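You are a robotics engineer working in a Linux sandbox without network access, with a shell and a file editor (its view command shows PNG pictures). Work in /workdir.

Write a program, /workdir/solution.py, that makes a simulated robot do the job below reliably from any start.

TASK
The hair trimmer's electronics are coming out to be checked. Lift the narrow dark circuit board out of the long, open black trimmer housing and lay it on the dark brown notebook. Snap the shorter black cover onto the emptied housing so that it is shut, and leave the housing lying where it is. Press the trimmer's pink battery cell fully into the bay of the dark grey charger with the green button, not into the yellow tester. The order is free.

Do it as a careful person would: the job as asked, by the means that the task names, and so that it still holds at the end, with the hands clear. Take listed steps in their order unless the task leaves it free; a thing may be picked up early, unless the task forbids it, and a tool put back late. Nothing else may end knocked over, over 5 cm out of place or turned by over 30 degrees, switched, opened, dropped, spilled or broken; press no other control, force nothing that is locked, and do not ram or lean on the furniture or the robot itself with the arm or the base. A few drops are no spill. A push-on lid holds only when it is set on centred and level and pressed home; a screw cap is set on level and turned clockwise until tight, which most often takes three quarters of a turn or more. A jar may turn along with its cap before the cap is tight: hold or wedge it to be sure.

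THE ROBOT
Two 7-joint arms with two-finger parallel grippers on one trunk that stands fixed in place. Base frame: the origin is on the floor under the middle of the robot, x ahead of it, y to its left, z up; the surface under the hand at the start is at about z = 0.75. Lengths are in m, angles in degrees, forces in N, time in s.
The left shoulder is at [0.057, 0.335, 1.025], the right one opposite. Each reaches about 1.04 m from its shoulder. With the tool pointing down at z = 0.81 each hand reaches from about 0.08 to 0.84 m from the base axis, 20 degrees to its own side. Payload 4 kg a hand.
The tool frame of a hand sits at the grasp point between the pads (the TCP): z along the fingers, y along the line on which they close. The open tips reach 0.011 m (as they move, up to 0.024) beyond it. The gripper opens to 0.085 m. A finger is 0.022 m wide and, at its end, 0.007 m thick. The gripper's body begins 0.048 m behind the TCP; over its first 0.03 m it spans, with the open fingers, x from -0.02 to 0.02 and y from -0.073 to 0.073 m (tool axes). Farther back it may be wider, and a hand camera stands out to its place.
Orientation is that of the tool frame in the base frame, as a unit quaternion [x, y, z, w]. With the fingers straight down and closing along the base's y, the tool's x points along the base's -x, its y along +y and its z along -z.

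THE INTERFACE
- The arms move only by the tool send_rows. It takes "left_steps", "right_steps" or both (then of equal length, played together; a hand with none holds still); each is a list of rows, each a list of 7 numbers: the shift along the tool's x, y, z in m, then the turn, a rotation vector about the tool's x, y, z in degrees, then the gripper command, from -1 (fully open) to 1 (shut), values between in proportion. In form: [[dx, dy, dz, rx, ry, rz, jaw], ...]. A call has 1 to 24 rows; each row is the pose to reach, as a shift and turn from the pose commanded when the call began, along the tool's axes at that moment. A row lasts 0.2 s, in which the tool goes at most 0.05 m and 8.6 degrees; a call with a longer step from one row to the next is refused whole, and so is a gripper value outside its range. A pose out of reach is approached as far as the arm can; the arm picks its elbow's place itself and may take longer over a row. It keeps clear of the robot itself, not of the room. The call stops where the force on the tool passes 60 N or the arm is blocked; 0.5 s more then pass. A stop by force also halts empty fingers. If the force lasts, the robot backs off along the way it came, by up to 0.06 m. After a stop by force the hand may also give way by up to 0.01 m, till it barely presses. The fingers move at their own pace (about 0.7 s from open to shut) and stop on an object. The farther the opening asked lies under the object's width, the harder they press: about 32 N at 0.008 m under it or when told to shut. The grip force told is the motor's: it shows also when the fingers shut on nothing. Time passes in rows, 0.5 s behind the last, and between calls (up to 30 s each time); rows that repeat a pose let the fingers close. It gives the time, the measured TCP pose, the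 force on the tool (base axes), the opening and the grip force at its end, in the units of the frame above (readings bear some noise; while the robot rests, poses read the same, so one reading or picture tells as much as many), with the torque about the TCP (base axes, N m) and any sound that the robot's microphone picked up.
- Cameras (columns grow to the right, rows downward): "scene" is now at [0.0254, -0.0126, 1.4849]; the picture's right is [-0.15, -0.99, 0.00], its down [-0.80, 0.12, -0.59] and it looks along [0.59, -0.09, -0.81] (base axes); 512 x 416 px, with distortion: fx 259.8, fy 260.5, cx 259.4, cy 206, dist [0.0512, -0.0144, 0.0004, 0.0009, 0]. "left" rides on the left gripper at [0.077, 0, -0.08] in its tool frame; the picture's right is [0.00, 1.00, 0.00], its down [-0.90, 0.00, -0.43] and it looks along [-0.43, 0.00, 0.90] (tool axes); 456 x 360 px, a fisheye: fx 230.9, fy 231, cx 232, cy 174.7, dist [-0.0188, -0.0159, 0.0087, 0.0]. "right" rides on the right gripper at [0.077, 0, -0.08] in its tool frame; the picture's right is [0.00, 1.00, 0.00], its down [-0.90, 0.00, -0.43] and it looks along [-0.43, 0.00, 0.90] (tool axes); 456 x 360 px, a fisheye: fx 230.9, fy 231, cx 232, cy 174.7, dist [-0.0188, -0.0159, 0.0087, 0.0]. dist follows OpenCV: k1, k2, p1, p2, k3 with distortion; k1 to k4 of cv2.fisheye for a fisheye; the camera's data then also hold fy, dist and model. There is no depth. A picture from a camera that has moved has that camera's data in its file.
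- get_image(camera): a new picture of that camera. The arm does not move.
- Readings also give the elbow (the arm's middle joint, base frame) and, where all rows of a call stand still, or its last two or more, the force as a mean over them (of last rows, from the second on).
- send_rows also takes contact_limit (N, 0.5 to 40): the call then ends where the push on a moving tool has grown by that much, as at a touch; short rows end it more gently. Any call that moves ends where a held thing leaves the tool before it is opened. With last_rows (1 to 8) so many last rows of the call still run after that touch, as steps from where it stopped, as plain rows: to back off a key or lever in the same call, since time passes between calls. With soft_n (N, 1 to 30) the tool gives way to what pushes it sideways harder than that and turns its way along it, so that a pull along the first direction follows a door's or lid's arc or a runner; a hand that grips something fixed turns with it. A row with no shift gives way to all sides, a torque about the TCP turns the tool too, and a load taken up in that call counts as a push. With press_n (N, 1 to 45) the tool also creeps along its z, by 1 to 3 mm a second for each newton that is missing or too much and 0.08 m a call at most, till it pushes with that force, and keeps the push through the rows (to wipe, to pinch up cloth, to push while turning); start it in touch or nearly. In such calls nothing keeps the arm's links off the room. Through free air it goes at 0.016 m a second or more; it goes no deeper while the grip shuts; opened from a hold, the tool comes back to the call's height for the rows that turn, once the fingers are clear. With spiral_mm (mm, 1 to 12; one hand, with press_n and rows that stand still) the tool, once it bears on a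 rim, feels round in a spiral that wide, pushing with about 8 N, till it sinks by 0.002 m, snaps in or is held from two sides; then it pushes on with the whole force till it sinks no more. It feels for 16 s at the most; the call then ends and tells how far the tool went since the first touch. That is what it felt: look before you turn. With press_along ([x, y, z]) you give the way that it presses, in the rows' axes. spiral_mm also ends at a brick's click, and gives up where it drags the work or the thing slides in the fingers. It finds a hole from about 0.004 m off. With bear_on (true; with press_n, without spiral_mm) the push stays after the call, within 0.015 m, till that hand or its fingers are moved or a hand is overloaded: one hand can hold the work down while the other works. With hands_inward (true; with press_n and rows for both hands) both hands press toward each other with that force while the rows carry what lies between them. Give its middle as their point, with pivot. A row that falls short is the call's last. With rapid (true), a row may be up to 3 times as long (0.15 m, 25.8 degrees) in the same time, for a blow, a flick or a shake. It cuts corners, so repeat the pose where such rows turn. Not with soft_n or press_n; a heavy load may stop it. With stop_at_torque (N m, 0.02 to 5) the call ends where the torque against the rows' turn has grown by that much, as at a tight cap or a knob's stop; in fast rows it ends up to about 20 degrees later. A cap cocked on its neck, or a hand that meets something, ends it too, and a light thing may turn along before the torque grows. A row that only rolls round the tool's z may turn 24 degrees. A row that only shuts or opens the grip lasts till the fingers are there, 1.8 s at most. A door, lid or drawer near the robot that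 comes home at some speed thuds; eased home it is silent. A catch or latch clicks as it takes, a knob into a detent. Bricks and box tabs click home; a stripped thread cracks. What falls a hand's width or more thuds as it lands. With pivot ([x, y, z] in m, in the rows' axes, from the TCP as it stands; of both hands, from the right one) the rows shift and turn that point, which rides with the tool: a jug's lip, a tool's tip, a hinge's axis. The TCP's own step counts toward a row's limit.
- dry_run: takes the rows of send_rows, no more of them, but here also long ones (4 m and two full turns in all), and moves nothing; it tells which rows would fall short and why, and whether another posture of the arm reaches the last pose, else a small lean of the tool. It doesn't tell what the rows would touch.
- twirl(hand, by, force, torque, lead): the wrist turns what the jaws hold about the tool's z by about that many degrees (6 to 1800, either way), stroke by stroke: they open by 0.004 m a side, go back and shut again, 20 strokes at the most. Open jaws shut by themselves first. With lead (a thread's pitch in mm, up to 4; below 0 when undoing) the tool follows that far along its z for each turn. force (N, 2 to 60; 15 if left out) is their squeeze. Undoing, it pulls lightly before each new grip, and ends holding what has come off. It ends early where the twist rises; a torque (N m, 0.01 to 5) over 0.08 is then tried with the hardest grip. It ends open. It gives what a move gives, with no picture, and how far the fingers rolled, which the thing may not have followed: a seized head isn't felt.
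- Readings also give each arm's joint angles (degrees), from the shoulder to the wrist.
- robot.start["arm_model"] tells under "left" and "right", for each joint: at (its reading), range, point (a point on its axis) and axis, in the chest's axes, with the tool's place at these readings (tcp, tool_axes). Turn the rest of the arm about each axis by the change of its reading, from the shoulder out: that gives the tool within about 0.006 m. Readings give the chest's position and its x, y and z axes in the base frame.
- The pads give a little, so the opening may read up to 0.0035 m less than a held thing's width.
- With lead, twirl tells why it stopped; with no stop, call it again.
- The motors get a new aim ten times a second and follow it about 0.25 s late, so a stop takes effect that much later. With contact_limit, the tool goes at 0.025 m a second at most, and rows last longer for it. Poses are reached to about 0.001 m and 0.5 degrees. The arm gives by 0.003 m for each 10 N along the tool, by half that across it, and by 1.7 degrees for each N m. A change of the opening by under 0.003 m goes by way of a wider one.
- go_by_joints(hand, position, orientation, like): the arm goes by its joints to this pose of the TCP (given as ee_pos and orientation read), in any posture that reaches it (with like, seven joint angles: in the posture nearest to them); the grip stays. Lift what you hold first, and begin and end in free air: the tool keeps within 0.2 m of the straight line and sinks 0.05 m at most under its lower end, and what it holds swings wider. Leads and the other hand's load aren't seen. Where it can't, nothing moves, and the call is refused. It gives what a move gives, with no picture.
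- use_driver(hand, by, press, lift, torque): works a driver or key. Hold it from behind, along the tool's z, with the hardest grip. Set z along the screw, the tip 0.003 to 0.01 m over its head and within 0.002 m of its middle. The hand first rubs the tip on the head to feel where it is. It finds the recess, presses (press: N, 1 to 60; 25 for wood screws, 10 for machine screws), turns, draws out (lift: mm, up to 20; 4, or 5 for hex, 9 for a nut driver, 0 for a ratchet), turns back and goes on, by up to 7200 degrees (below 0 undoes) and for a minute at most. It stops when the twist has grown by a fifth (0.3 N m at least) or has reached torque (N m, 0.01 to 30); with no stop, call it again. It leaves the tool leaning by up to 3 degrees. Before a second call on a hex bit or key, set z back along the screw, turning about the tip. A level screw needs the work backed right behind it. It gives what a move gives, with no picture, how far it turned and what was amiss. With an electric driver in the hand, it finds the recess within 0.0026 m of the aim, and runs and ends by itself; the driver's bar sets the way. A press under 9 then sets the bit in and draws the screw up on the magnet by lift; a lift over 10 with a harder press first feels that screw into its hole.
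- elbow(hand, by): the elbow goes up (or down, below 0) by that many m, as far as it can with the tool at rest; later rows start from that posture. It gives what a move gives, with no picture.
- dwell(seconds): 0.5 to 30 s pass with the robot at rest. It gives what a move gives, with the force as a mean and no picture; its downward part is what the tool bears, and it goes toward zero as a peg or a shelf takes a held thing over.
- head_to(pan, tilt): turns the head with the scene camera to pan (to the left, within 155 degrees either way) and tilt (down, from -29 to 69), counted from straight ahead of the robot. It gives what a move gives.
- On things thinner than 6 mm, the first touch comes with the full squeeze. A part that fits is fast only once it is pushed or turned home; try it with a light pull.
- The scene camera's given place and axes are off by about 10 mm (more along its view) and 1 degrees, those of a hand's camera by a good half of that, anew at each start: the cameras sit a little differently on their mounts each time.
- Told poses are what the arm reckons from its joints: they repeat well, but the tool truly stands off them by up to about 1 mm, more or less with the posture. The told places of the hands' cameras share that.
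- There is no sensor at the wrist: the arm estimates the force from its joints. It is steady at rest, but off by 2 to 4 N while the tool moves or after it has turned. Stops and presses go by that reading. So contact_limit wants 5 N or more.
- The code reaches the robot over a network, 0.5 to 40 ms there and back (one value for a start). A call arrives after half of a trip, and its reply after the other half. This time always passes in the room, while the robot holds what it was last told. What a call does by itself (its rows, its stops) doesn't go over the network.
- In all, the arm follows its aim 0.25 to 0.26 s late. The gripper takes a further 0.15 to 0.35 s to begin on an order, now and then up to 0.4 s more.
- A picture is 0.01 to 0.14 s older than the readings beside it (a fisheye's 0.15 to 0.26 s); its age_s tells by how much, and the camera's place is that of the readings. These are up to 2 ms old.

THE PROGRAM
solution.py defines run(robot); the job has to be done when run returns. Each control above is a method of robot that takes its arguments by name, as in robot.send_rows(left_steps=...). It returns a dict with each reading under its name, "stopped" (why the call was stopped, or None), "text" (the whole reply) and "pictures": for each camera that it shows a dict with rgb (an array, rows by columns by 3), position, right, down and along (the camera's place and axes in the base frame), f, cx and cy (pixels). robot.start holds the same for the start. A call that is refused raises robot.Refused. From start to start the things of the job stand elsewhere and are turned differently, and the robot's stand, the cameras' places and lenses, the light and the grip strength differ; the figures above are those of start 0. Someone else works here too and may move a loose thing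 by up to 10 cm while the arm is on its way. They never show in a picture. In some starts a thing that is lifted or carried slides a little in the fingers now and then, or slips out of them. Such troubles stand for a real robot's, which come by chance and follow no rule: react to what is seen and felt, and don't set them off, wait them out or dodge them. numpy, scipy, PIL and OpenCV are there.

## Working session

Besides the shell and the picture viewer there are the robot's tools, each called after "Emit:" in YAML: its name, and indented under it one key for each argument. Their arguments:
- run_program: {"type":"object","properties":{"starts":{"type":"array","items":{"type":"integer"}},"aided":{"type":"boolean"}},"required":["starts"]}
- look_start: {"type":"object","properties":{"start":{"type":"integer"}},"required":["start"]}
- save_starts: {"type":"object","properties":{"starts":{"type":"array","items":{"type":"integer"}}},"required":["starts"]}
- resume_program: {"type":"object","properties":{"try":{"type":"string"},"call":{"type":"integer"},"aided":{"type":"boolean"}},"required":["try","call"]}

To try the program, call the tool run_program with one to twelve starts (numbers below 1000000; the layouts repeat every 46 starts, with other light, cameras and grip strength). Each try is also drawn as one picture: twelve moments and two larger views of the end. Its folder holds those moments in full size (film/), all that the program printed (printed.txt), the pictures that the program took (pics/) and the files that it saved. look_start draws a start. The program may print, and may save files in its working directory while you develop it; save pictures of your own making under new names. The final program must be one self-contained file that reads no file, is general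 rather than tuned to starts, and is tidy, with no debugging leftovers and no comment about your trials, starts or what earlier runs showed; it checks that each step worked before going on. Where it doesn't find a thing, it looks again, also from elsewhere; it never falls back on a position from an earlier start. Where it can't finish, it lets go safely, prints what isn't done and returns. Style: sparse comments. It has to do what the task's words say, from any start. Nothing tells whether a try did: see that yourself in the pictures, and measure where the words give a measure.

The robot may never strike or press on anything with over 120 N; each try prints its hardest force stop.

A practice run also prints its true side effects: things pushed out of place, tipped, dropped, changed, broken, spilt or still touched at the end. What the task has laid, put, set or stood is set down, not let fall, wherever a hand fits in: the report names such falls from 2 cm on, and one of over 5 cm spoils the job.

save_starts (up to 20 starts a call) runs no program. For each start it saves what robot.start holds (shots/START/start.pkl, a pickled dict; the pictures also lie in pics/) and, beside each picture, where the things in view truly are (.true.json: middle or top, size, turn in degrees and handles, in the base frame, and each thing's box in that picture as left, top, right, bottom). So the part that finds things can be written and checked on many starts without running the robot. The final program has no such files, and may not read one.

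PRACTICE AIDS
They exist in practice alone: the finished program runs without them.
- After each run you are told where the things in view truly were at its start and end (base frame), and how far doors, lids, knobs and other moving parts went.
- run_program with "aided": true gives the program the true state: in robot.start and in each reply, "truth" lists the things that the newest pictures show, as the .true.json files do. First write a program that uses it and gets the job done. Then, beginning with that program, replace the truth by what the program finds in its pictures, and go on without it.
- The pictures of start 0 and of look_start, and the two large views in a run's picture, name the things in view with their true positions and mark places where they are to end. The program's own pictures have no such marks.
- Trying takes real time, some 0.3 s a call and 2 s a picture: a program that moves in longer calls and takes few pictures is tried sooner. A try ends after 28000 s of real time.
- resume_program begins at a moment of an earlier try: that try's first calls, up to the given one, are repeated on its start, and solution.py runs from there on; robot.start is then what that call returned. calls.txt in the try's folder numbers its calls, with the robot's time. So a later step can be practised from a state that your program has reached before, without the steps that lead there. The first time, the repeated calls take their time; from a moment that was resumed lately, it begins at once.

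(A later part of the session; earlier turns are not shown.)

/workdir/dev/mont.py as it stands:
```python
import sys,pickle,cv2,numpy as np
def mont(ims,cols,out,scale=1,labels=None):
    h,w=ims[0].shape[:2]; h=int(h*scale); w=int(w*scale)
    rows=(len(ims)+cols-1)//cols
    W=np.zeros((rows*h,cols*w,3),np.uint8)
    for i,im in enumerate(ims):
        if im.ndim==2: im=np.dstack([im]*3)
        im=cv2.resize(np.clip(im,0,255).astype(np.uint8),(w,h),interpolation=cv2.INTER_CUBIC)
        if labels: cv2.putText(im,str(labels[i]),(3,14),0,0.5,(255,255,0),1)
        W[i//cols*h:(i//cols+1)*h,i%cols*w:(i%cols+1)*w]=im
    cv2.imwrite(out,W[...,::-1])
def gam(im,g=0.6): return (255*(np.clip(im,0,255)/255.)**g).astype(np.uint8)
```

```bash
cd /workdir && cut -c1-170 runs/007_start0/printed.txt | head -42; python3 - <<'E'
import sys; sys.path.insert(0,'dev')
from mont import *
S=pickle.load(open('runs/007_start0/shots.pkl','rb'))
mont([gam(S[i]['rgb'][0:260,40:420],0.55) for i in [1,2,13,14]],2,'dev/a.png',2.3)
mont([gam(S[i]['rgb'][0:260,100:360],0.55) for i in [4,5,7,8,10,11]],3,'dev/b.png',2.3)
E
```

```text
hous 0 0 d=0.112 q7=107.2 t 6.4 p [0.4461, 0.0161, 0.7919] cmd-p [-0.1, -0.1, 0.1] dR [0.0, 0.0, -0.11] F [-2.2, 0.0, 0.1] w 0.0851 0.1 
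hous 0 -25 d=0.087 q7=63.0 t 8.3 p [0.4292, 0.0159, 0.7946] cmd-p [0.2, 0.1, 0.4] dR [-0.11, 0.07, -0.02] F [0.4, -0.7, 0.5] w 0.0851 0.1 
hous 0 -40 d=0.097 q7=18.8 t 10.1 p [0.3959, 0.0162, 0.7957] cmd-p [0.1, -0.2, 0.3] dR [-0.11, -0.12, -0.04] F [0.8, -0.1, 2.2] w 0.0851 0.0 
hous 45 0 d=0.112 q7=74.3 t 14.7 p [0.4241, 0.0693, 0.7918] cmd-p [-0.3, 0.5, 0.2] dR [0.04, -0.11, 0.08] F [-0.4, -1.6, 1.5] w 0.0851 0.0 
hous 45 -25 d=0.087 q7=44.5 t 16.4 p [0.4113, 0.0584, 0.7948] cmd-p [0.7, -0.4, 0.2] dR [-0.03, -0.01, 0.06] F [0.5, -1.3, 0.7] w 0.0851 0.0 
hous 45 -40 d=0.097 q7=31.6 t 17.8 p [0.3881, 0.0345, 0.7958] cmd-p [0.3, -0.1, 0.2] dR [-0.1, 0.24, -0.06] F [-0.3, -0.7, 2.4] w 0.0851 0.0 
hous 90 0 d=0.112 q7=37.3 t 21.7 p [0.3698, 0.0922, 0.7918] cmd-p [0.2, -0.2, 0.2] dR [0.16, -0.0, 0.16] F [-1.2, -2.2, 0.3] w 0.0851 0.0 
hous 90 -25 d=0.087 q7=24.5 t 23.5 p [0.3698, 0.0753, 0.7953] cmd-p [0.2, 0.1, -0.3] dR [-0.0, -0.0, -0.0] F [-2.3, -2.0, 1.2] w 0.0851 0.0 
hous 90 -40 d=0.097 q7=22.1 t 24.9 p [0.3697, 0.0416, 0.7957] cmd-p [0.3, 0.4, 0.3] dR [0.05, 0.1, -0.05] F [-1.3, -1.1, 2.2] w 0.0851 0.0 
hous 135 0 d=0.112 q7=-1.1 t 28.8 p [0.3161, 0.0704, 0.7917] cmd-p [0.1, -0.6, 0.3] dR [0.13, 0.32, 0.18] F [-1.6, -1.8, -0.6] w 0.0851 0.1 
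hous 135 -25 d=0.087 q7=-0.5 t 30.6 p [0.3277, 0.0584, 0.7952] cmd-p [0.3, -0.4, -0.2] dR [-0.01, 0.0, 0.04] F [-2.6, -1.8, 1.5] w 0.0851 0.0 
hous 135 -40 d=0.097 q7=-0.2 t 32.1 p [0.3511, 0.0345, 0.7958] cmd-p [0.5, -0.1, 0.2] dR [0.1, -0.05, 0.01] F [-2.5, -2.3, 1.1] w 0.0851 0.0 
hous 180 0 d=0.112 q7=-38.9 t 36.0 p [0.2934, 0.016, 0.7916] cmd-p [0.6, 0.0, 0.4] dR [0.23, -0.23, -0.11] F [-1.2, -1.6, 0.3] w 0.0851 0.1 
hous 180 -25 d=0.087 q7=-24.5 t 37.8 p [0.3102, 0.0161, 0.7947] cmd-p [0.4, -0.1, 0.3] dR [0.05, 0.29, 0.22] F [-2.3, -3.2, 1.0] w 0.0851 0.1 
hous 180 -40 d=0.097 q7=-21.8 t 39.2 p [0.3436, 0.0165, 0.7958] cmd-p [0.4, -0.5, 0.2] dR [-0.03, 0.01, 0.25] F [-3.7, -2.5, 1.2] w 0.0851 0.2 
hous 225 10 d=0.127 q7=-88.8 t 43.1 p [0.3111, -0.0424, 0.7932] cmd-p [0.3, -0.2, -0.1] dR [0.17, 0.24, 0.29] F [-1.3, -2.5, 1.9] w 0.0851 0.0 
hous 225 0 d=0.112 q7=-77.3 t 44.5 p [0.3158, -0.0374, 0.7914] cmd-p [0.4, -0.4, 0.6] dR [-0.15, 0.06, -0.03] F [-1.2, -3.0, 0.2] w 0.0851 0.0 
hous 225 -15 d=0.097 q7=-58.0 t 45.9 p [0.3264, -0.0273, 0.7933] cmd-p [0.4, 0.1, 0.2] dR [-0.12, 0.27, -0.08] F [-3.9, -3.2, 0.7] w 0.0851 0.1 
hous 270 10 d=0.127 q7=-121.9 t 49.2 p [0.3694, -0.0671, 0.793] cmd-p [0.6, 0.2, 0.1] dR [0.01, -0.08, -0.01] F [-0.5, -1.5, 1.0] w 0.0851 0.1 
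hous 270 0 d=0.112 q7=-112.7 t 50.6 p [0.3697, -0.0602, 0.7924] cmd-p [0.3, 0.2, -0.4] dR [-0.08, 0.24, -0.0] F [-1.3, -2.1, 1.3] w 0.0851 0.0 
hous 270 -15 d=0.097 q7=-90.9 t 52.0 p [0.37, -0.0451, 0.7932] cmd-p [0.0, -0.0, 0.3] dR [-0.14, -0.07, 0.09] F [-2.2, -2.7, -0.1] w 0.0851 0.1 
cover 270 0 d=0.112 q7=-99.5 t 54.9 p [0.3194, 0.0751, 0.792] cmd-p [0.6, -0.1, -0.0] dR [0.08, 0.08, -0.0] F [-1.9, -1.5, 1.6] w 0.0851 0.1 
cover 270 -15 d=0.112 q7=-64.9 t 56.7 p [0.3196, 0.1205, 0.7936] cmd-p [0.4, 0.5, 0.2] dR [0.11, -0.02, -0.16] F [-1.2, -2.2, -0.3] w 0.0851 0.1 
cover 225 0 d=0.112 q7=-71.2 t 60.3 p [0.2657, 0.097, 0.7921] cmd-p [0.5, 0.2, -0.1] dR [-0.21, -0.09, -0.03] F [-1.1, -2.5, 0.1] w 0.0851 0.0 
cover 225 -15 d=0.112 q7=-42.8 t 61.8 p [0.2985, 0.1296, 0.7937] cmd-p [0.3, 0.2, 0.1] dR [-0.21, 0.25, 0.09] F [-3.0, -2.4, 0.8] w 0.0851 0.1 
cover 180 0 d=0.112 q7=-38.3 t 65.2 p [0.2436, 0.1514, 0.7921] cmd-p [0.4, -0.4, -0.1] dR [-0.0, 0.11, 0.11] F [-2.1, -2.6, 0.2] w 0.0851 0.0 
cover 180 -30 d=0.104 q7=-17.7 t 67.0 p [0.2937, 0.1511, 0.7953] cmd-p [-0.1, -0.1, 0.1] dR [-0.16, 0.34, 0.28] F [-4.0, -2.9, 1.0] w 0.0851 0.0 
cover 135 0 d=0.112 q7=-1.7 t 70.7 p [0.2659, 0.2048, 0.7918] cmd-p [0.3, -0.0, 0.2] dR [-0.17, 0.19, 0.18] F [-2.3, -3.4, 0.3] w 0.0851 0.1 
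cover 135 -30 d=0.104 q7=2.5 t 72.6 p [0.3014, 0.1703, 0.7956] cmd-p [-0.1, -0.6, -0.2] dR [0.08, 0.24, -0.07] F [-2.4, -3.5, 1.4] w 0.0851 0.1 
cover 90 0 d=0.112 q7=43.9 t 76.3 p [0.3202, 0.2272, 0.7925] cmd-p [-0.2, -0.2, -0.5] dR [0.16, 0.0, -0.0] F [-1.0, -3.8, 0.7] w 0.0851 0.1 
cover 90 -30 d=0.104 q7=17.6 t 78.2 p [0.3199, 0.1776, 0.7956] cmd-p [0.1, -0.2, -0.2] dR [0.1, -0.1, 0.06] F [-2.2, -2.0, 1.1] w 0.0851 0.0 
cover 45 0 d=0.112 q7=78.7 t 81.9 p [0.3739, 0.2049, 0.7917] cmd-p [-0.1, -0.1, 0.3] dR [0.11, 0.04, -0.18] F [-1.6, -1.4, 1.2] w 0.0851 0.1 
cover 45 -30 d=0.104 q7=24.4 t 84.0 p [0.3388, 0.1701, 0.7957] cmd-p [-0.1, -0.4, -0.3] dR [-0.02, -0.13, -0.19] F [-0.5, -1.3, 0.6] w 0.0851 0.0 
cover 0 0 d=0.112 q7=107.5 t 87.8 p [0.3956, 0.1511, 0.7924] cmd-p [0.4, -0.1, -0.4] dR [-0.0, -0.11, 0.0] F [-0.3, -0.9, 1.3] w 0.0851 0.1 
cover 0 -30 d=0.104 q7=22.5 t 90.6 p [0.3511, 0.1506, 0.795] cmd-p [-4.7, 0.4, 0.4] dR [0.08, -2.82, 0.14] F [0.8, 0.8, 1.2] w 0.0851 0.0  left hand out of reach, approac
cell 0 -15 d=0.116 q7=87.6 t 94.5 p [0.4181, 0.2331, 0.7905] cmd-p [-4.4, -0.1, 3.6] dR [-0.11, -2.83, -0.01] F [-0.8, -0.7, -0.2] w 0.0851 0.1 
cell 90 -15 d=0.116 q7=31.5 t 99.3 p [0.3904, 0.2604, 0.7925] cmd-p [-4.4, 0.3, 1.6] dR [0.05, -2.79, 0.12] F [-1.5, -1.7, 1.4] w 0.0851 0.1 
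cell 180 -15 d=0.116 q7=-16.5 t 103.8 p [0.3633, 0.2331, 0.7934] cmd-p [-5.0, -0.1, 0.7] dR [0.23, -2.83, -0.03] F [-2.0, -2.3, -0.2] w 0.0851 0.1 
cell 270 -15 d=0.116 q7=-67.3 t 108.4 p [0.3908, 0.2052, 0.7923] cmd-p [-4.8, 0.1, 1.8] dR [-0.21, -2.93, 0.06] F [-1.2, -1.5, 0.2] w 0.0851 0.0 
bay 288 0 d=0.118 q7=-93.8 t 114.6 p [0.6245, 0.3051, 0.812] cmd-p [-0.0, 0.6, -0.0] dR [-0.09, 0.07, 0.34] F [-1.9, -0.9, 1.0] w 0.0851 0.0 
bay 288 -20 d=0.117 q7=-68.9 t 116.2 p [0.6088, 0.3546, 0.8146] cmd-p [-0.5, 0.8, -0.5] dR [-0.31, 0.04, 0.23] F [-1.1, -2.2, 0.0] w 0.0851 0.1 
bay 243 0 d=0.148 q7=-56.3 t 120.0 p [0.5663, 0.3095, 0.8418] cmd-p [0.3, 1.0, 0.2] dR [-0.16, 0.04, -0.09] F [-1.3, -1.9, 0.2] w 0.0851 0.1 
```

View /workdir/dev/a.png

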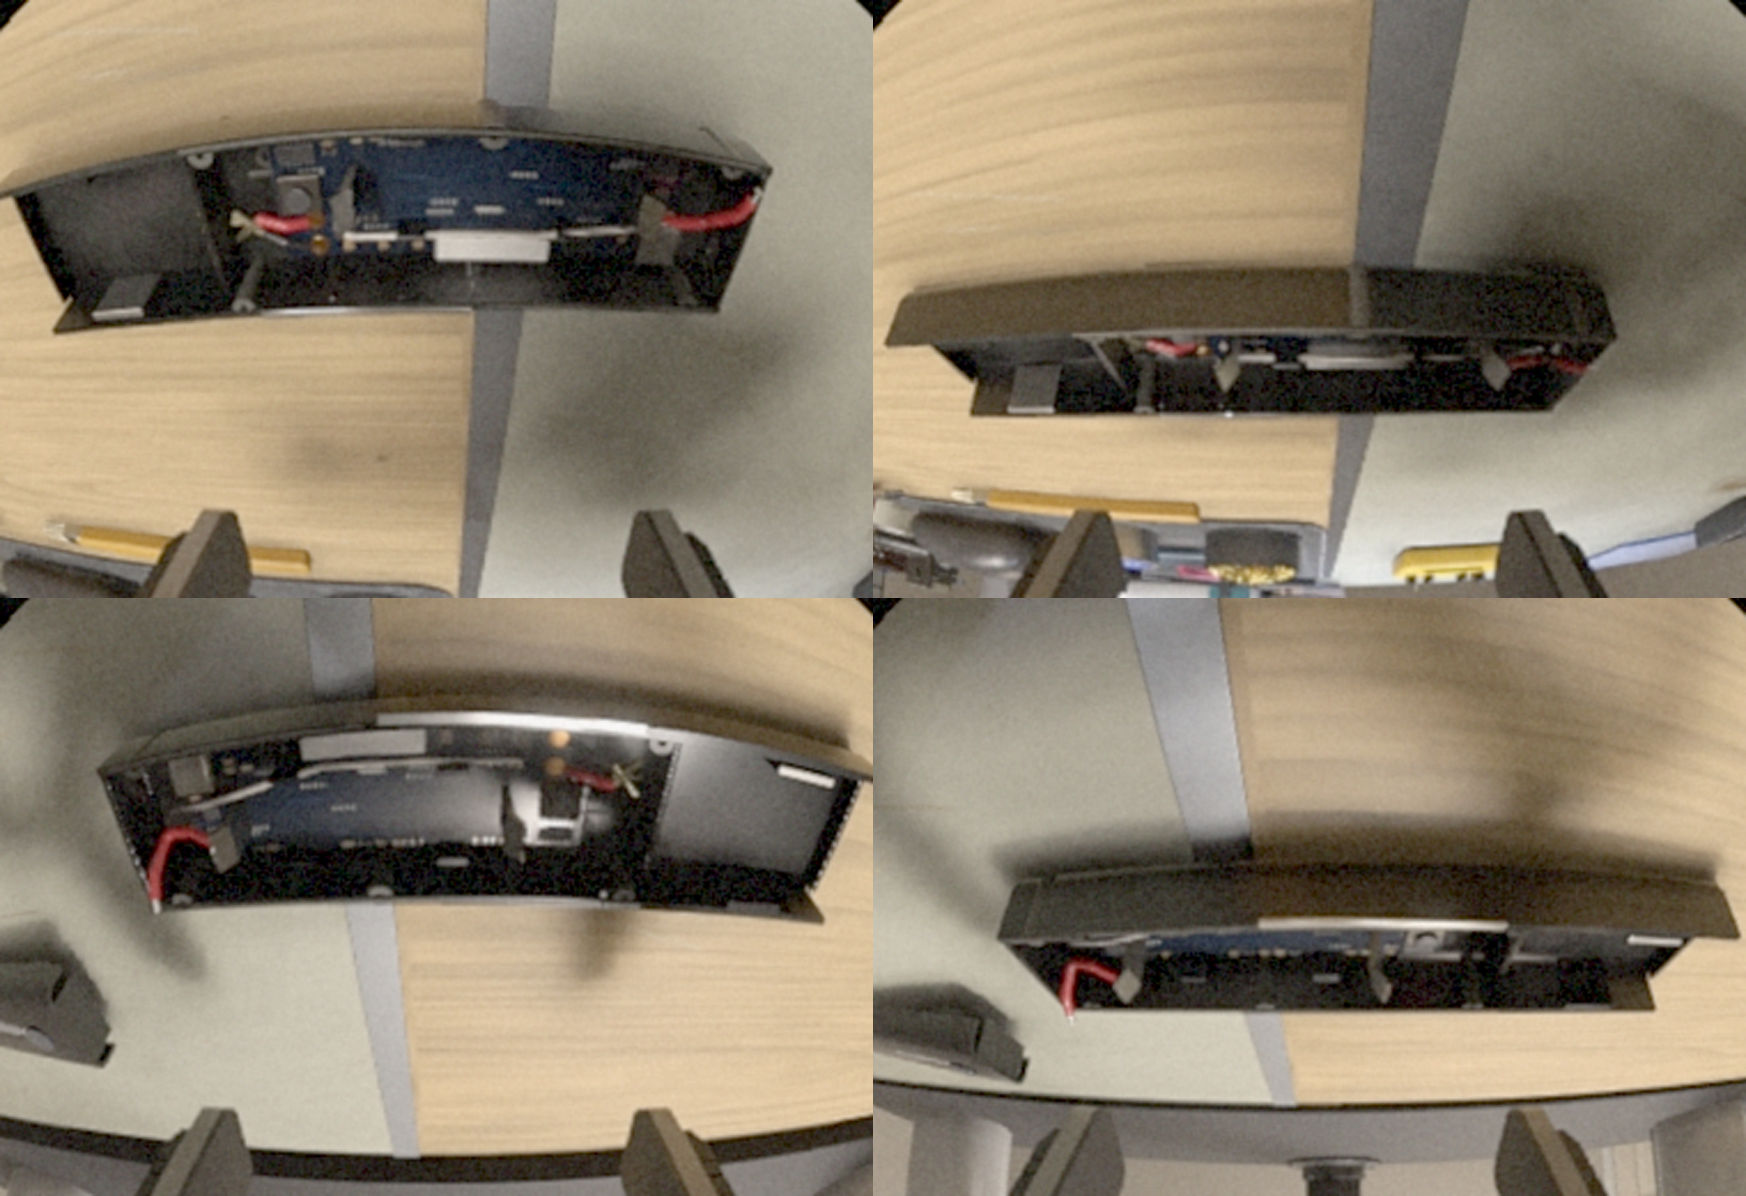

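View /workdir/dev/b.png

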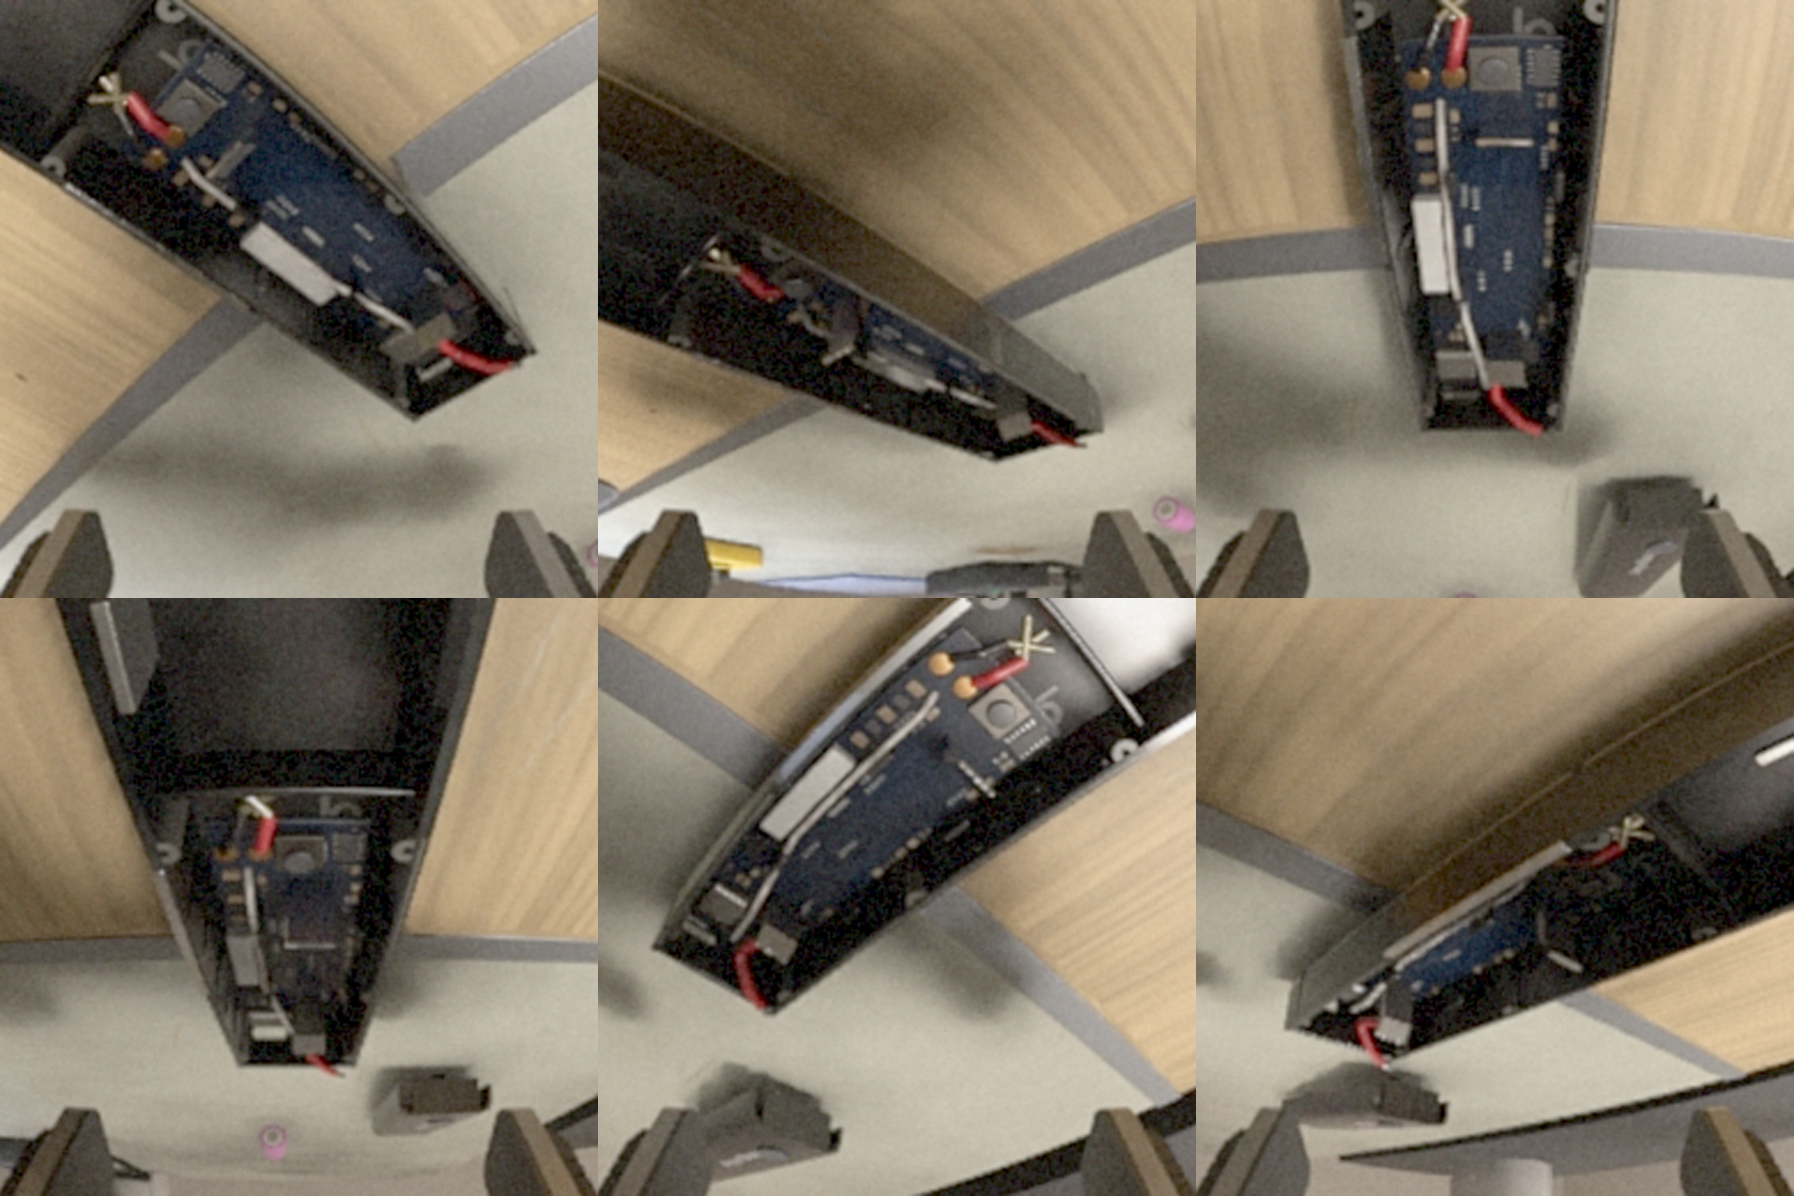

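```bash
cd /workdir && python3 - <<'E'
import sys; sys.path.insert(0,'dev')
from mont import *
S=pickle.load(open('runs/007_start0/shots.pkl','rb'))
mont([gam(S[i]['rgb'][60:240,110:350],0.55) for i in [26,28,30,32,34,35,36,37,38]],3,'dev/a.png',2.4)
mont([gam(S[i]['rgb'][70:250,110:350],0.55) for i in [40,44,48,52]],2,'dev/b.png',3.2)
E
```

```text
(no output)
```

View /workdir/dev/a.png

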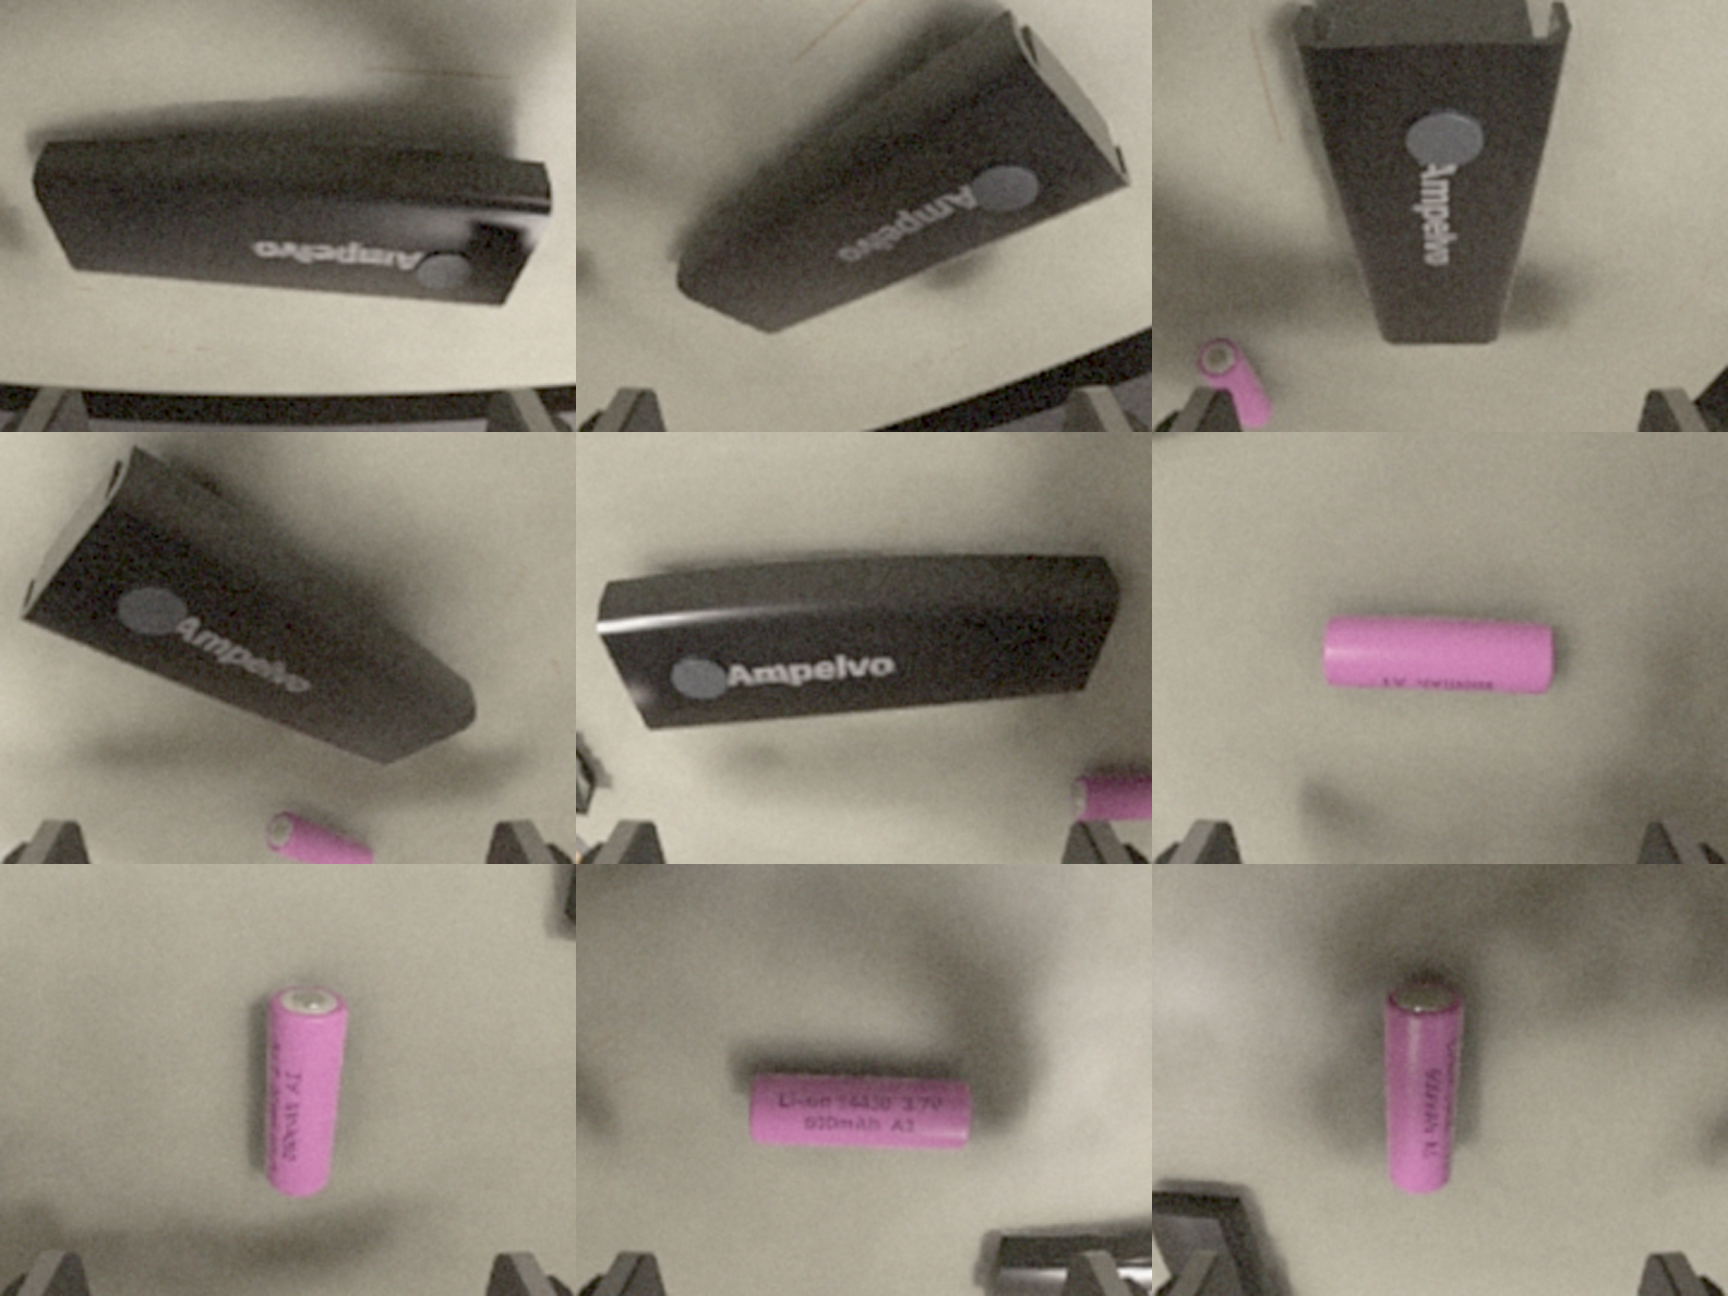

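View /workdir/dev/b.png

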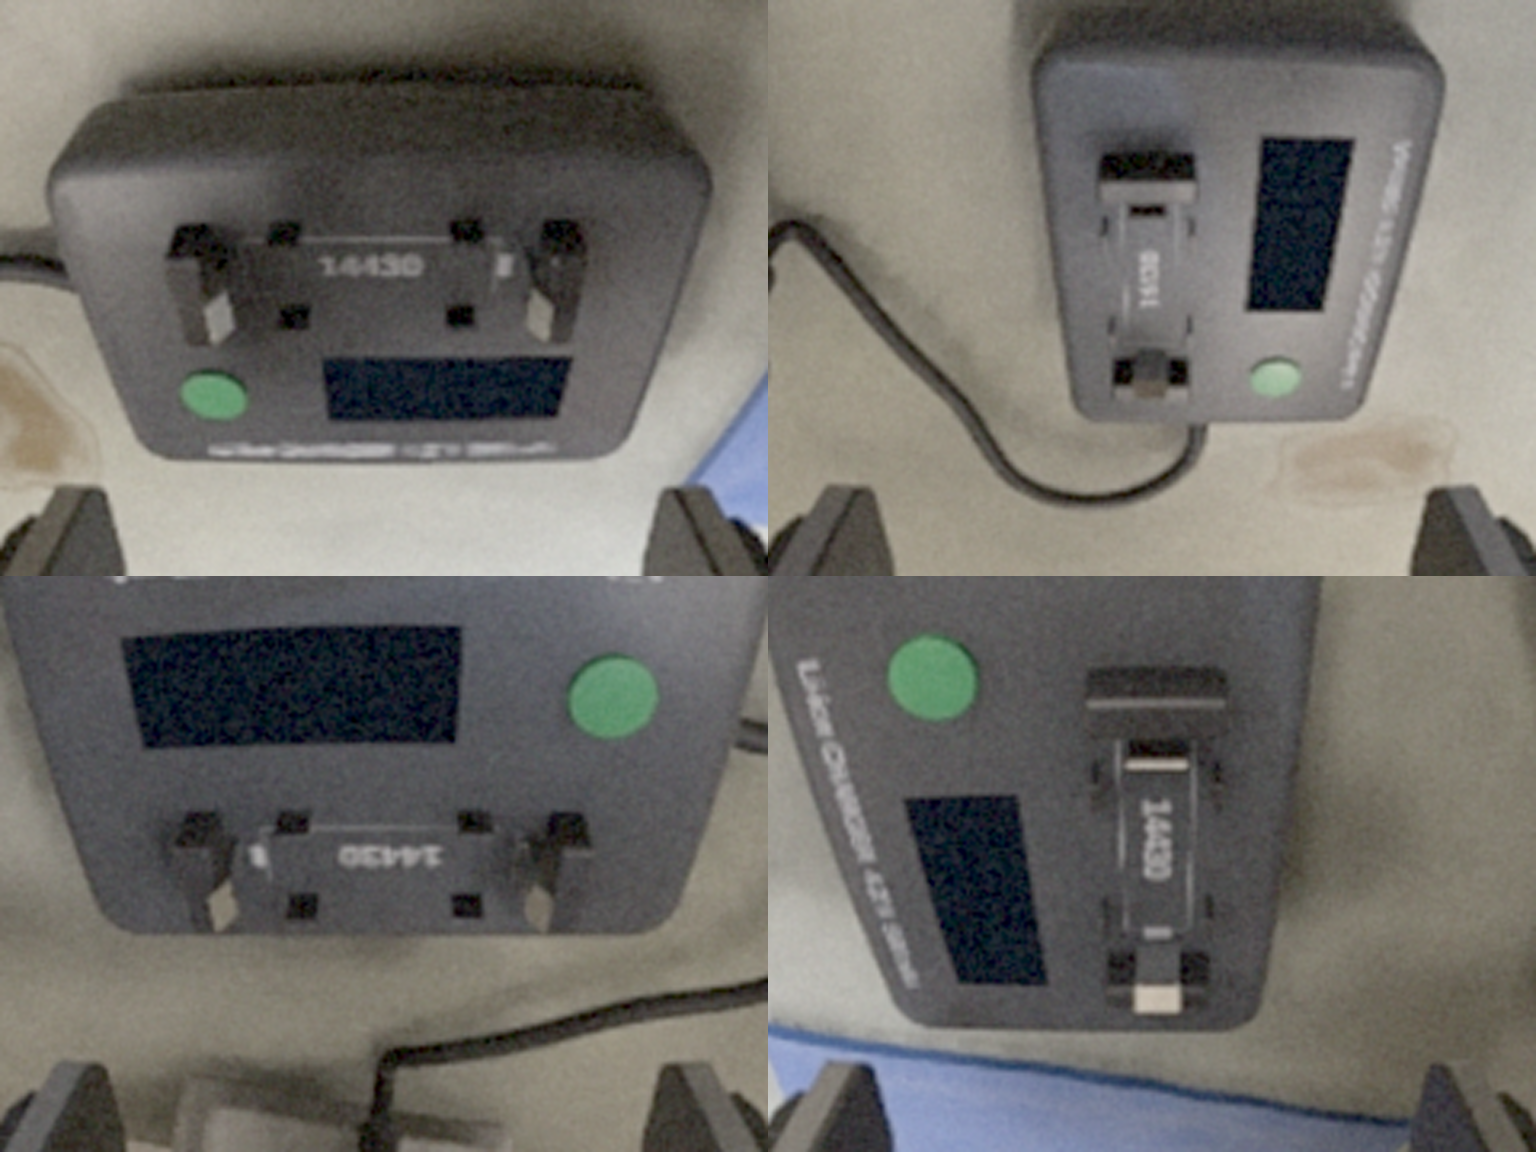

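```bash
cd /workdir && cat > dev/geo.py <<'E'
import numpy as np, cv2, pickle, sys
from scipy.spatial.transform import Rotation as Rot
from scipy.optimize import least_squares
from scipy import ndimage as ndi, sparse
from mont import *
def rv(w): return cv2.Rodrigues(np.asarray(w,float))[0]
class V:
    def __init__(s,pic):
        s.pic=pic; s.rgb=pic['rgb']; s.tag=pic.get('tag')
        s.C0=np.array(pic['position'],float)
        M=np.array([pic['right'],pic['down'],pic['along']],float).T
        u,_,vt=np.linalg.svd(M); s.M0=u@vt
        s.C,s.M=s.C0.copy(),s.M0.copy()
        s.f=np.array([pic['f'],pic['fy']]); s.c=np.array([pic['cx'],pic['cy']]); s.k=np.array(pic['dist'])
        s.gray=cv2.cvtColor(s.rgb,cv2.COLOR_RGB2GRAY).astype(np.float32)
    def set(s,he,d=np.zeros(6)):
        s.C=s.C0+s.M0@he[:3]+d[:3]; s.M=rv(d[3:])@s.M0@rv(he[3:6])
    def pc(s,P):
        r=np.hypot(P[...,0],P[...,1])+1e-12; t=np.arctan2(r,P[...,2]); t2=t*t; k=s.k
        td=t*(1+t2*(k[0]+t2*(k[1]+t2*(k[2]+t2*k[3]))))
        return P[...,:2]*(td/r)[...,None]*s.f+s.c
    def proj(s,P): return s.pc((np.asarray(P,float)-s.C)@s.M)
    def rayc(s,uv):
        x=(np.asarray(uv,float)-s.c)/s.f; td=np.linalg.norm(x,axis=-1)+1e-12; t=td.copy(); k=s.k
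        for _ in range(8):
            t2=t*t; t=td/(1+t2*(k[0]+t2*(k[1]+t2*(k[2]+t2*k[3]))))
        return np.concatenate([x*(np.sin(t)/td)[...,None],np.cos(t)[...,None]],-1)
    def ray(s,uv): return s.rayc(uv)@s.M.T
    def onz(s,uv,z):
        d=s.ray(uv); return s.C+d*((z-s.C[2])/d[...,2])[...,None]
    def warp(s,o,ex,ey,nx,ny,img=None):
        g=np.asarray(o)+np.arange(nx)[None,:,None]*np.asarray(ex)+np.arange(ny)[:,None,None]*np.asarray(ey)
        uv=s.proj(g).astype(np.float32)
        return cv2.remap(s.rgb if img is None else img,uv[...,0],uv[...,1],cv2.INTER_CUBIC)
E
cat > dev/ba0.py <<'E'
import sys; sys.path.insert(0,'/workdir/dev')
from geo import *
def valid_mask(v):
    m=np.zeros(v.gray.shape,np.uint8); cv2.circle(m,(232,175),215,1,-1)
    cv2.fillPoly(m,[np.array([[0,270],[80,255],[115,205],[160,205],[165,260],[135,335],[330,335],[295,260],[300,205],[345,205],[385,255],[456,270],[456,360],[0,360]])],0)
    m[:6]=0; m[:,:6]=0; m[:,-6:]=0; m[310:]=0
    return m
def track(Vs,heights,search=8,nfeat=60,thr=0.88):
    pts=[];obs=[]
    for v in Vs:
        g=np.sqrt(v.gray); v.hp=cv2.GaussianBlur(g,(0,0),0.7); v.m=valid_mask(v)
    for i,v in enumerate(Vs):
        cs=cv2.goodFeaturesToTrack(v.hp,nfeat,0.02,10,mask=cv2.erode(v.m,np.ones((15,15),np.uint8)),blockSize=7)
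        for c in cs[:,0]:
            d=v.ray(c)
            if d[2]>-0.5: continue
            z=heights(v,c)
            if z is None: continue
            P=v.onz(c,z); res=np.linalg.norm(P-v.C)/231; h=9
            T=v.warp(P-[h*res,h*res,0],[res,0,0],[0,res,0],2*h+1,2*h+1,v.hp)
            o=[(i,c)]
            for j,w in enumerate(Vs):
                if j==i: continue
                u=w.proj(P); D=P-w.C
                if not(0<u[0]<455 and 0<u[1]<359 and w.m[int(u[1]),int(u[0])]) or -D[2]/np.linalg.norm(D)<0.45 or not 0.55<np.linalg.norm(D)/231/res<1.8: continue
                H=h+int(search*0.001/res)+2
                I=w.warp(P-[H*res,H*res,0],[res,0,0],[0,res,0],2*H+1,2*H+1,w.hp)
                s=cv2.matchTemplate(I,T,cv2.TM_CCOEFF_NORMED); _,mx,_,(x,y)=cv2.minMaxLoc(s)
                if mx<thr or x in(0,s.shape[1]-1) or y in(0,s.shape[0]-1): continue
                Hs=np.array([[s[y,x+1]+s[y,x-1]-2*mx,(s[y+1,x+1]+s[y-1,x-1]-s[y+1,x-1]-s[y-1,x+1])/4],[0,s[y+1,x]+s[y-1,x]-2*mx]]); Hs[1,0]=Hs[0,1]
                if np.linalg.eigvalsh(Hs)[1]>-0.015: continue
                dd=-np.linalg.solve(Hs,[(s[y,x+1]-s[y,x-1])/2,(s[y+1,x]-s[y-1,x])/2])
                o.append((j,w.proj(P+[(x+dd[0]-H+h)*res,(y+dd[1]-H+h)*res,0])))
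            if len(o)>=3:
                for j,u in o: obs.append((len(pts),j,u[0],u[1]))
                pts.append(P)
    return np.array(pts),np.array(obs)
def ba(Vs,pts,obs,he,D,sp=0.0004,sr=0.001,iters=10,intr=False):
    n=len(Vs); pi=obs[:,0].astype(int); vi=obs[:,1].astype(int); uv=obs[:,2:]
    pts=pts.copy(); he=he.copy(); D=D.copy()
    C0=np.array([v.C0 for v in Vs]); M0=np.array([v.M0 for v in Vs])
    def f(he,D,pts):
        C=C0+M0@he[:3]+D[:,:3]; M=Rot.from_rotvec(D[:,3:]).as_matrix()@M0@rv(he[3:6])
        u=Vs[0].pc(np.einsum('ni,nij->nj',pts[pi]-C[vi],M[vi]))
        return (u-Vs[0].c)*(1+he[6])+Vs[0].c+he[7:9]-uv
    N=len(obs)
    for it in range(iters):
        r=f(he,D,pts); e=np.linalg.norm(r,axis=1); sc=max(0.4,np.median(e)*1.5); w=1/(1+(e/sc)**2)/sc
        rows=np.arange(2*N); W=np.repeat(w,2); blocks=[]
        eps=1e-6
        Jh=np.array([(f(he+eps*np.eye(9)[k],D,pts)-r).ravel()/eps for k in range(9)]).T*W[:,None]
        Jd=sum(sparse.csr_matrix((((f(he,D+eps*np.eye(6)[k],pts)-r).ravel()/eps*W),(rows,np.repeat(vi,2)*6+k)),shape=(2*N,6*n)) for k in range(6))
        Jp=sum(sparse.csr_matrix((((f(he,D,pts+eps*np.eye(3)[k])-r).ravel()/eps*W),(rows,np.repeat(pi,2)*3+k)),shape=(2*N,3*len(pts))) for k in range(3))
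        J=sparse.hstack([sparse.csr_matrix(Jh),Jd,Jp]).tocsr()
        pr=np.r_[[1/0.01]*3,[1/0.02]*3,([1/0.02,1/3,1/3] if intr else [1e6]*3),np.tile([1/sp]*3+[1/sr]*3,n),[1/0.02]*(3*len(pts))]
        x0=np.r_[he,D.ravel(),np.zeros(3*len(pts))]
        A=(J.T@J+sparse.diags(pr**2)).tocsc(); b=J.T@(r.ravel()*W)+pr**2*x0
        dx=-sparse.linalg.spsolve(A,b)
        he+=dx[:9]; D+=dx[9:9+6*n].reshape(n,6); pts+=dx[9+6*n:].reshape(-1,3)
    print('N',len(pts),N,'med',np.median(e).round(3),'he',(he[:3]*1000).round(2),np.degrees(he[3:6]).round(3),he[6:].round(4),'D',(D[:,:3].std(0)*1000).round(2),np.degrees(D[:,3:].std(0)).round(3))
    return he,D,pts,e
if __name__=='__main__':
    Vs=[V(p) for p in pickle.load(open('runs/007_start0/shots.pkl','rb'))]
    def heights(v,c):
        P=v.onz(c,0.774)
        if np.linalg.norm(P[:2]-[0.606,0.362])<0.05: return 0.774
        P=v.onz(c,0.754)
        if abs(P[0]-0.37)<0.012 and -0.02<P[1]<0.06: return 0.754
        P=v.onz(c,0.764)
        if abs(P[0]-0.32)<0.012 and 0.11<P[1]<0.19: return 0.765
        return 0.75
    he=np.zeros(9); D=np.zeros((len(Vs),6))
    for search,sp in((12,1e-5),(4,0.0004),(2,0.0004)):
        pts,obs=track(Vs,heights,search)
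        he,D,pts,e=ba(Vs,pts,obs,he,D,sp=sp,sr=sp*2.5)
        for v,d in zip(Vs,D): v.set(he,d)
    print(np.bincount(obs[e<0.7,1].astype(int)))
    print(np.c_[D[:,:3]*1000,np.degrees(D[:,3:])].round(2)[::3])
    pickle.dump((he,D,pts),open('dev/cal7.pkl','wb'))
    ba(Vs,pts,obs,he,D,intr=True)
    print(np.histogram(pts[:,2],np.arange(0.745,0.78,0.001)))
E
time python3 dev/ba0.py
```

```text
N 875 6642 med 0.37 he [ 2.04 -0.84  5.36] [-0.143 -0.268  0.235] [-0.  0.  0.] D [0.01 0.   0.  ] [0. 0. 0.]
N 778 5966 med 0.123 he [ 2.1  -0.37  4.72] [-0.061 -0.28   0.166] [0. 0. 0.] D [0.2  0.2  0.19] [0.012 0.01  0.027]
N 721 5281 med 0.115 he [ 2.13 -0.43  4.82] [-0.062 -0.281  0.133] [-0.  0.  0.] D [0.18 0.19 0.19] [0.013 0.01  0.024]
[300  36   0 306  36   0 271  81  15 265  24   1 272   5   4 179 174  14
 163 213  61  71  15  83   1  74  22  73  39  66  35  77  37  95  29   1
   1   0   1 162  91 160  89 179  77 177  98 110 121 172 127 177 134]
[[-0.12 -0.45 -0.13 -0.03 -0.01 -0.02]
 [ 0.04 -0.08  0.33  0.02  0.    0.01]
 [-0.07  0.04  0.12 -0.03 -0.01  0.05]
 [-0.13 -0.13  0.02 -0.02 -0.    0.03]
 [-0.12 -0.16  0.04 -0.01  0.    0.01]
 [-0.31  0.82 -0.25  0.04  0.01 -0.04]
 [ 0.34  0.01 -0.17  0.01 -0.    0.03]
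 [ 0.05 -0.11 -0.1  -0.01 -0.01  0.05]
 [ 0.05 -0.    0.02 -0.   -0.    0.  ]
 [-0.06  0.02  0.08 -0.    0.    0.  ]
 [ 0.08  0.14  0.25  0.01 -0.   -0.  ]
 [ 0.02 -0.01 -0.16  0.    0.    0.02]
 [ 0.08  0.04  0.13  0.   -0.01 -0.  ]
 [ 0.09  0.26 -0.02  0.   -0.   -0.02]
 [-0.14 -0.52  0.11 -0.04  0.02  0.01]
 [-0.12  0.24  0.1   0.   -0.01 -0.  ]
 [ 0.32 -0.07  0.11  0.01  0.01  0.03]
 [-0.01 -0.09 -0.62  0.02  0.02  0.  ]]
N 721 5281 med 0.114 he [ 2.14 -0.22  4.39] [-0.158 -0.227  0.134] [0.0019 0.2383 0.5748] D [0.18 0.19 0.2 ] [0.013 0.01  0.023]
(array([  0,   0,   0,   1,   1,   2,  13,  13,  22,  69,  59,  69,  43,
        22,  19,  17,  12,  13,   6,  11,  17,  33,  26,   7,   1,   2,
         1,   5,   6,  14, 166,  13,   5,   3,   9]), array([0.745, 0.746, 0.747, 0.748, 0.749, 0.75 , 0.751, 0.752, 0.753,
       0.754, 0.755, 0.756, 0.757, 0.758, 0.759, 0.76 , 0.761, 0.762,
       0.763, 0.764, 0.765, 0.766, 0.767, 0.768, 0.769, 0.77 , 0.771,
       0.772, 0.773, 0.774, 0.775, 0.776, 0.777, 0.778, 0.779, 0.78 ]))
real	1m6.144s
user	1m4.962s
sys	0m1.137s
```

```bash
cd /workdir && cat >> dev/geo.py <<'E'
def load7():
    Vs=[V(p) for p in pickle.load(open('/workdir/runs/007_start0/shots.pkl','rb'))]
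    he,D,pts=pickle.load(open('/workdir/dev/cal7.pkl','rb'))
    for v,d in zip(Vs,D): v.set(he,d)
    return Vs,he,pts
def ortho(Vs,o,ex,ey,xr,yr,k=10,g=0.55,grid=5,mode='mean'):
    # image columns along ex, rows along -ey ; ranges in mm; k px per mm
    o,ex,ey=map(lambda a:np.array(a,float),(o,ex,ey))
    nx=int((xr[1]-xr[0])*k); ny=int((yr[1]-yr[0])*k)
    ims=[v.warp(o+(ex*xr[0]+ey*yr[1])/1000,ex/k/1000,-ey/k/1000,nx,ny).astype(np.float32) for v in Vs]
    im=gam(np.mean(ims,0) if mode=='mean' else np.median(ims,0),g); ov=im.copy()
    for x in range(int(np.ceil(xr[0]/grid))*grid,int(xr[1])+1,grid):
        c=int(round((x-xr[0])*k)); cv2.line(ov,(c,0),(c,ny),(0,255,255),1)
        if x%10==0: cv2.putText(im,str(x),(c+2,12),0,0.45,(255,0,0),1); cv2.putText(ov,str(x),(c+2,12),0,0.45,(255,0,0),1)
    for y in range(int(np.ceil(yr[0]/grid))*grid,int(yr[1])+1,grid):
        c=int(round((yr[1]-y)*k)); cv2.line(ov,(0,c),(nx,c),(0,255,255),1); cv2.putText(im,str(y),(2,c-2),0,0.45,(255,0,0),1); cv2.putText(ov,str(y),(2,c-2),0,0.45,(255,0,0),1)
    return cv2.addWeighted(im,0.8,ov,0.2,0)
def save(im,p): cv2.imwrite(p,np.ascontiguousarray(im[...,::-1]))
E
python3 - <<'E'
import sys; sys.path.insert(0,'dev')
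from geo import *
Vs,he,pts=load7()
sel=[Vs[i] for i in (0,3,6,9,12,15,16,18,19)]
a=[ortho(sel,[0.37,0.001,z],[0,1,0],[-1,0,0],(-72,72),(-21,21),k=11) for z in (0.7545,0.7645,0.768)]
save(np.vstack(a),'dev/a.png')
E
```

```text
(no output)
```

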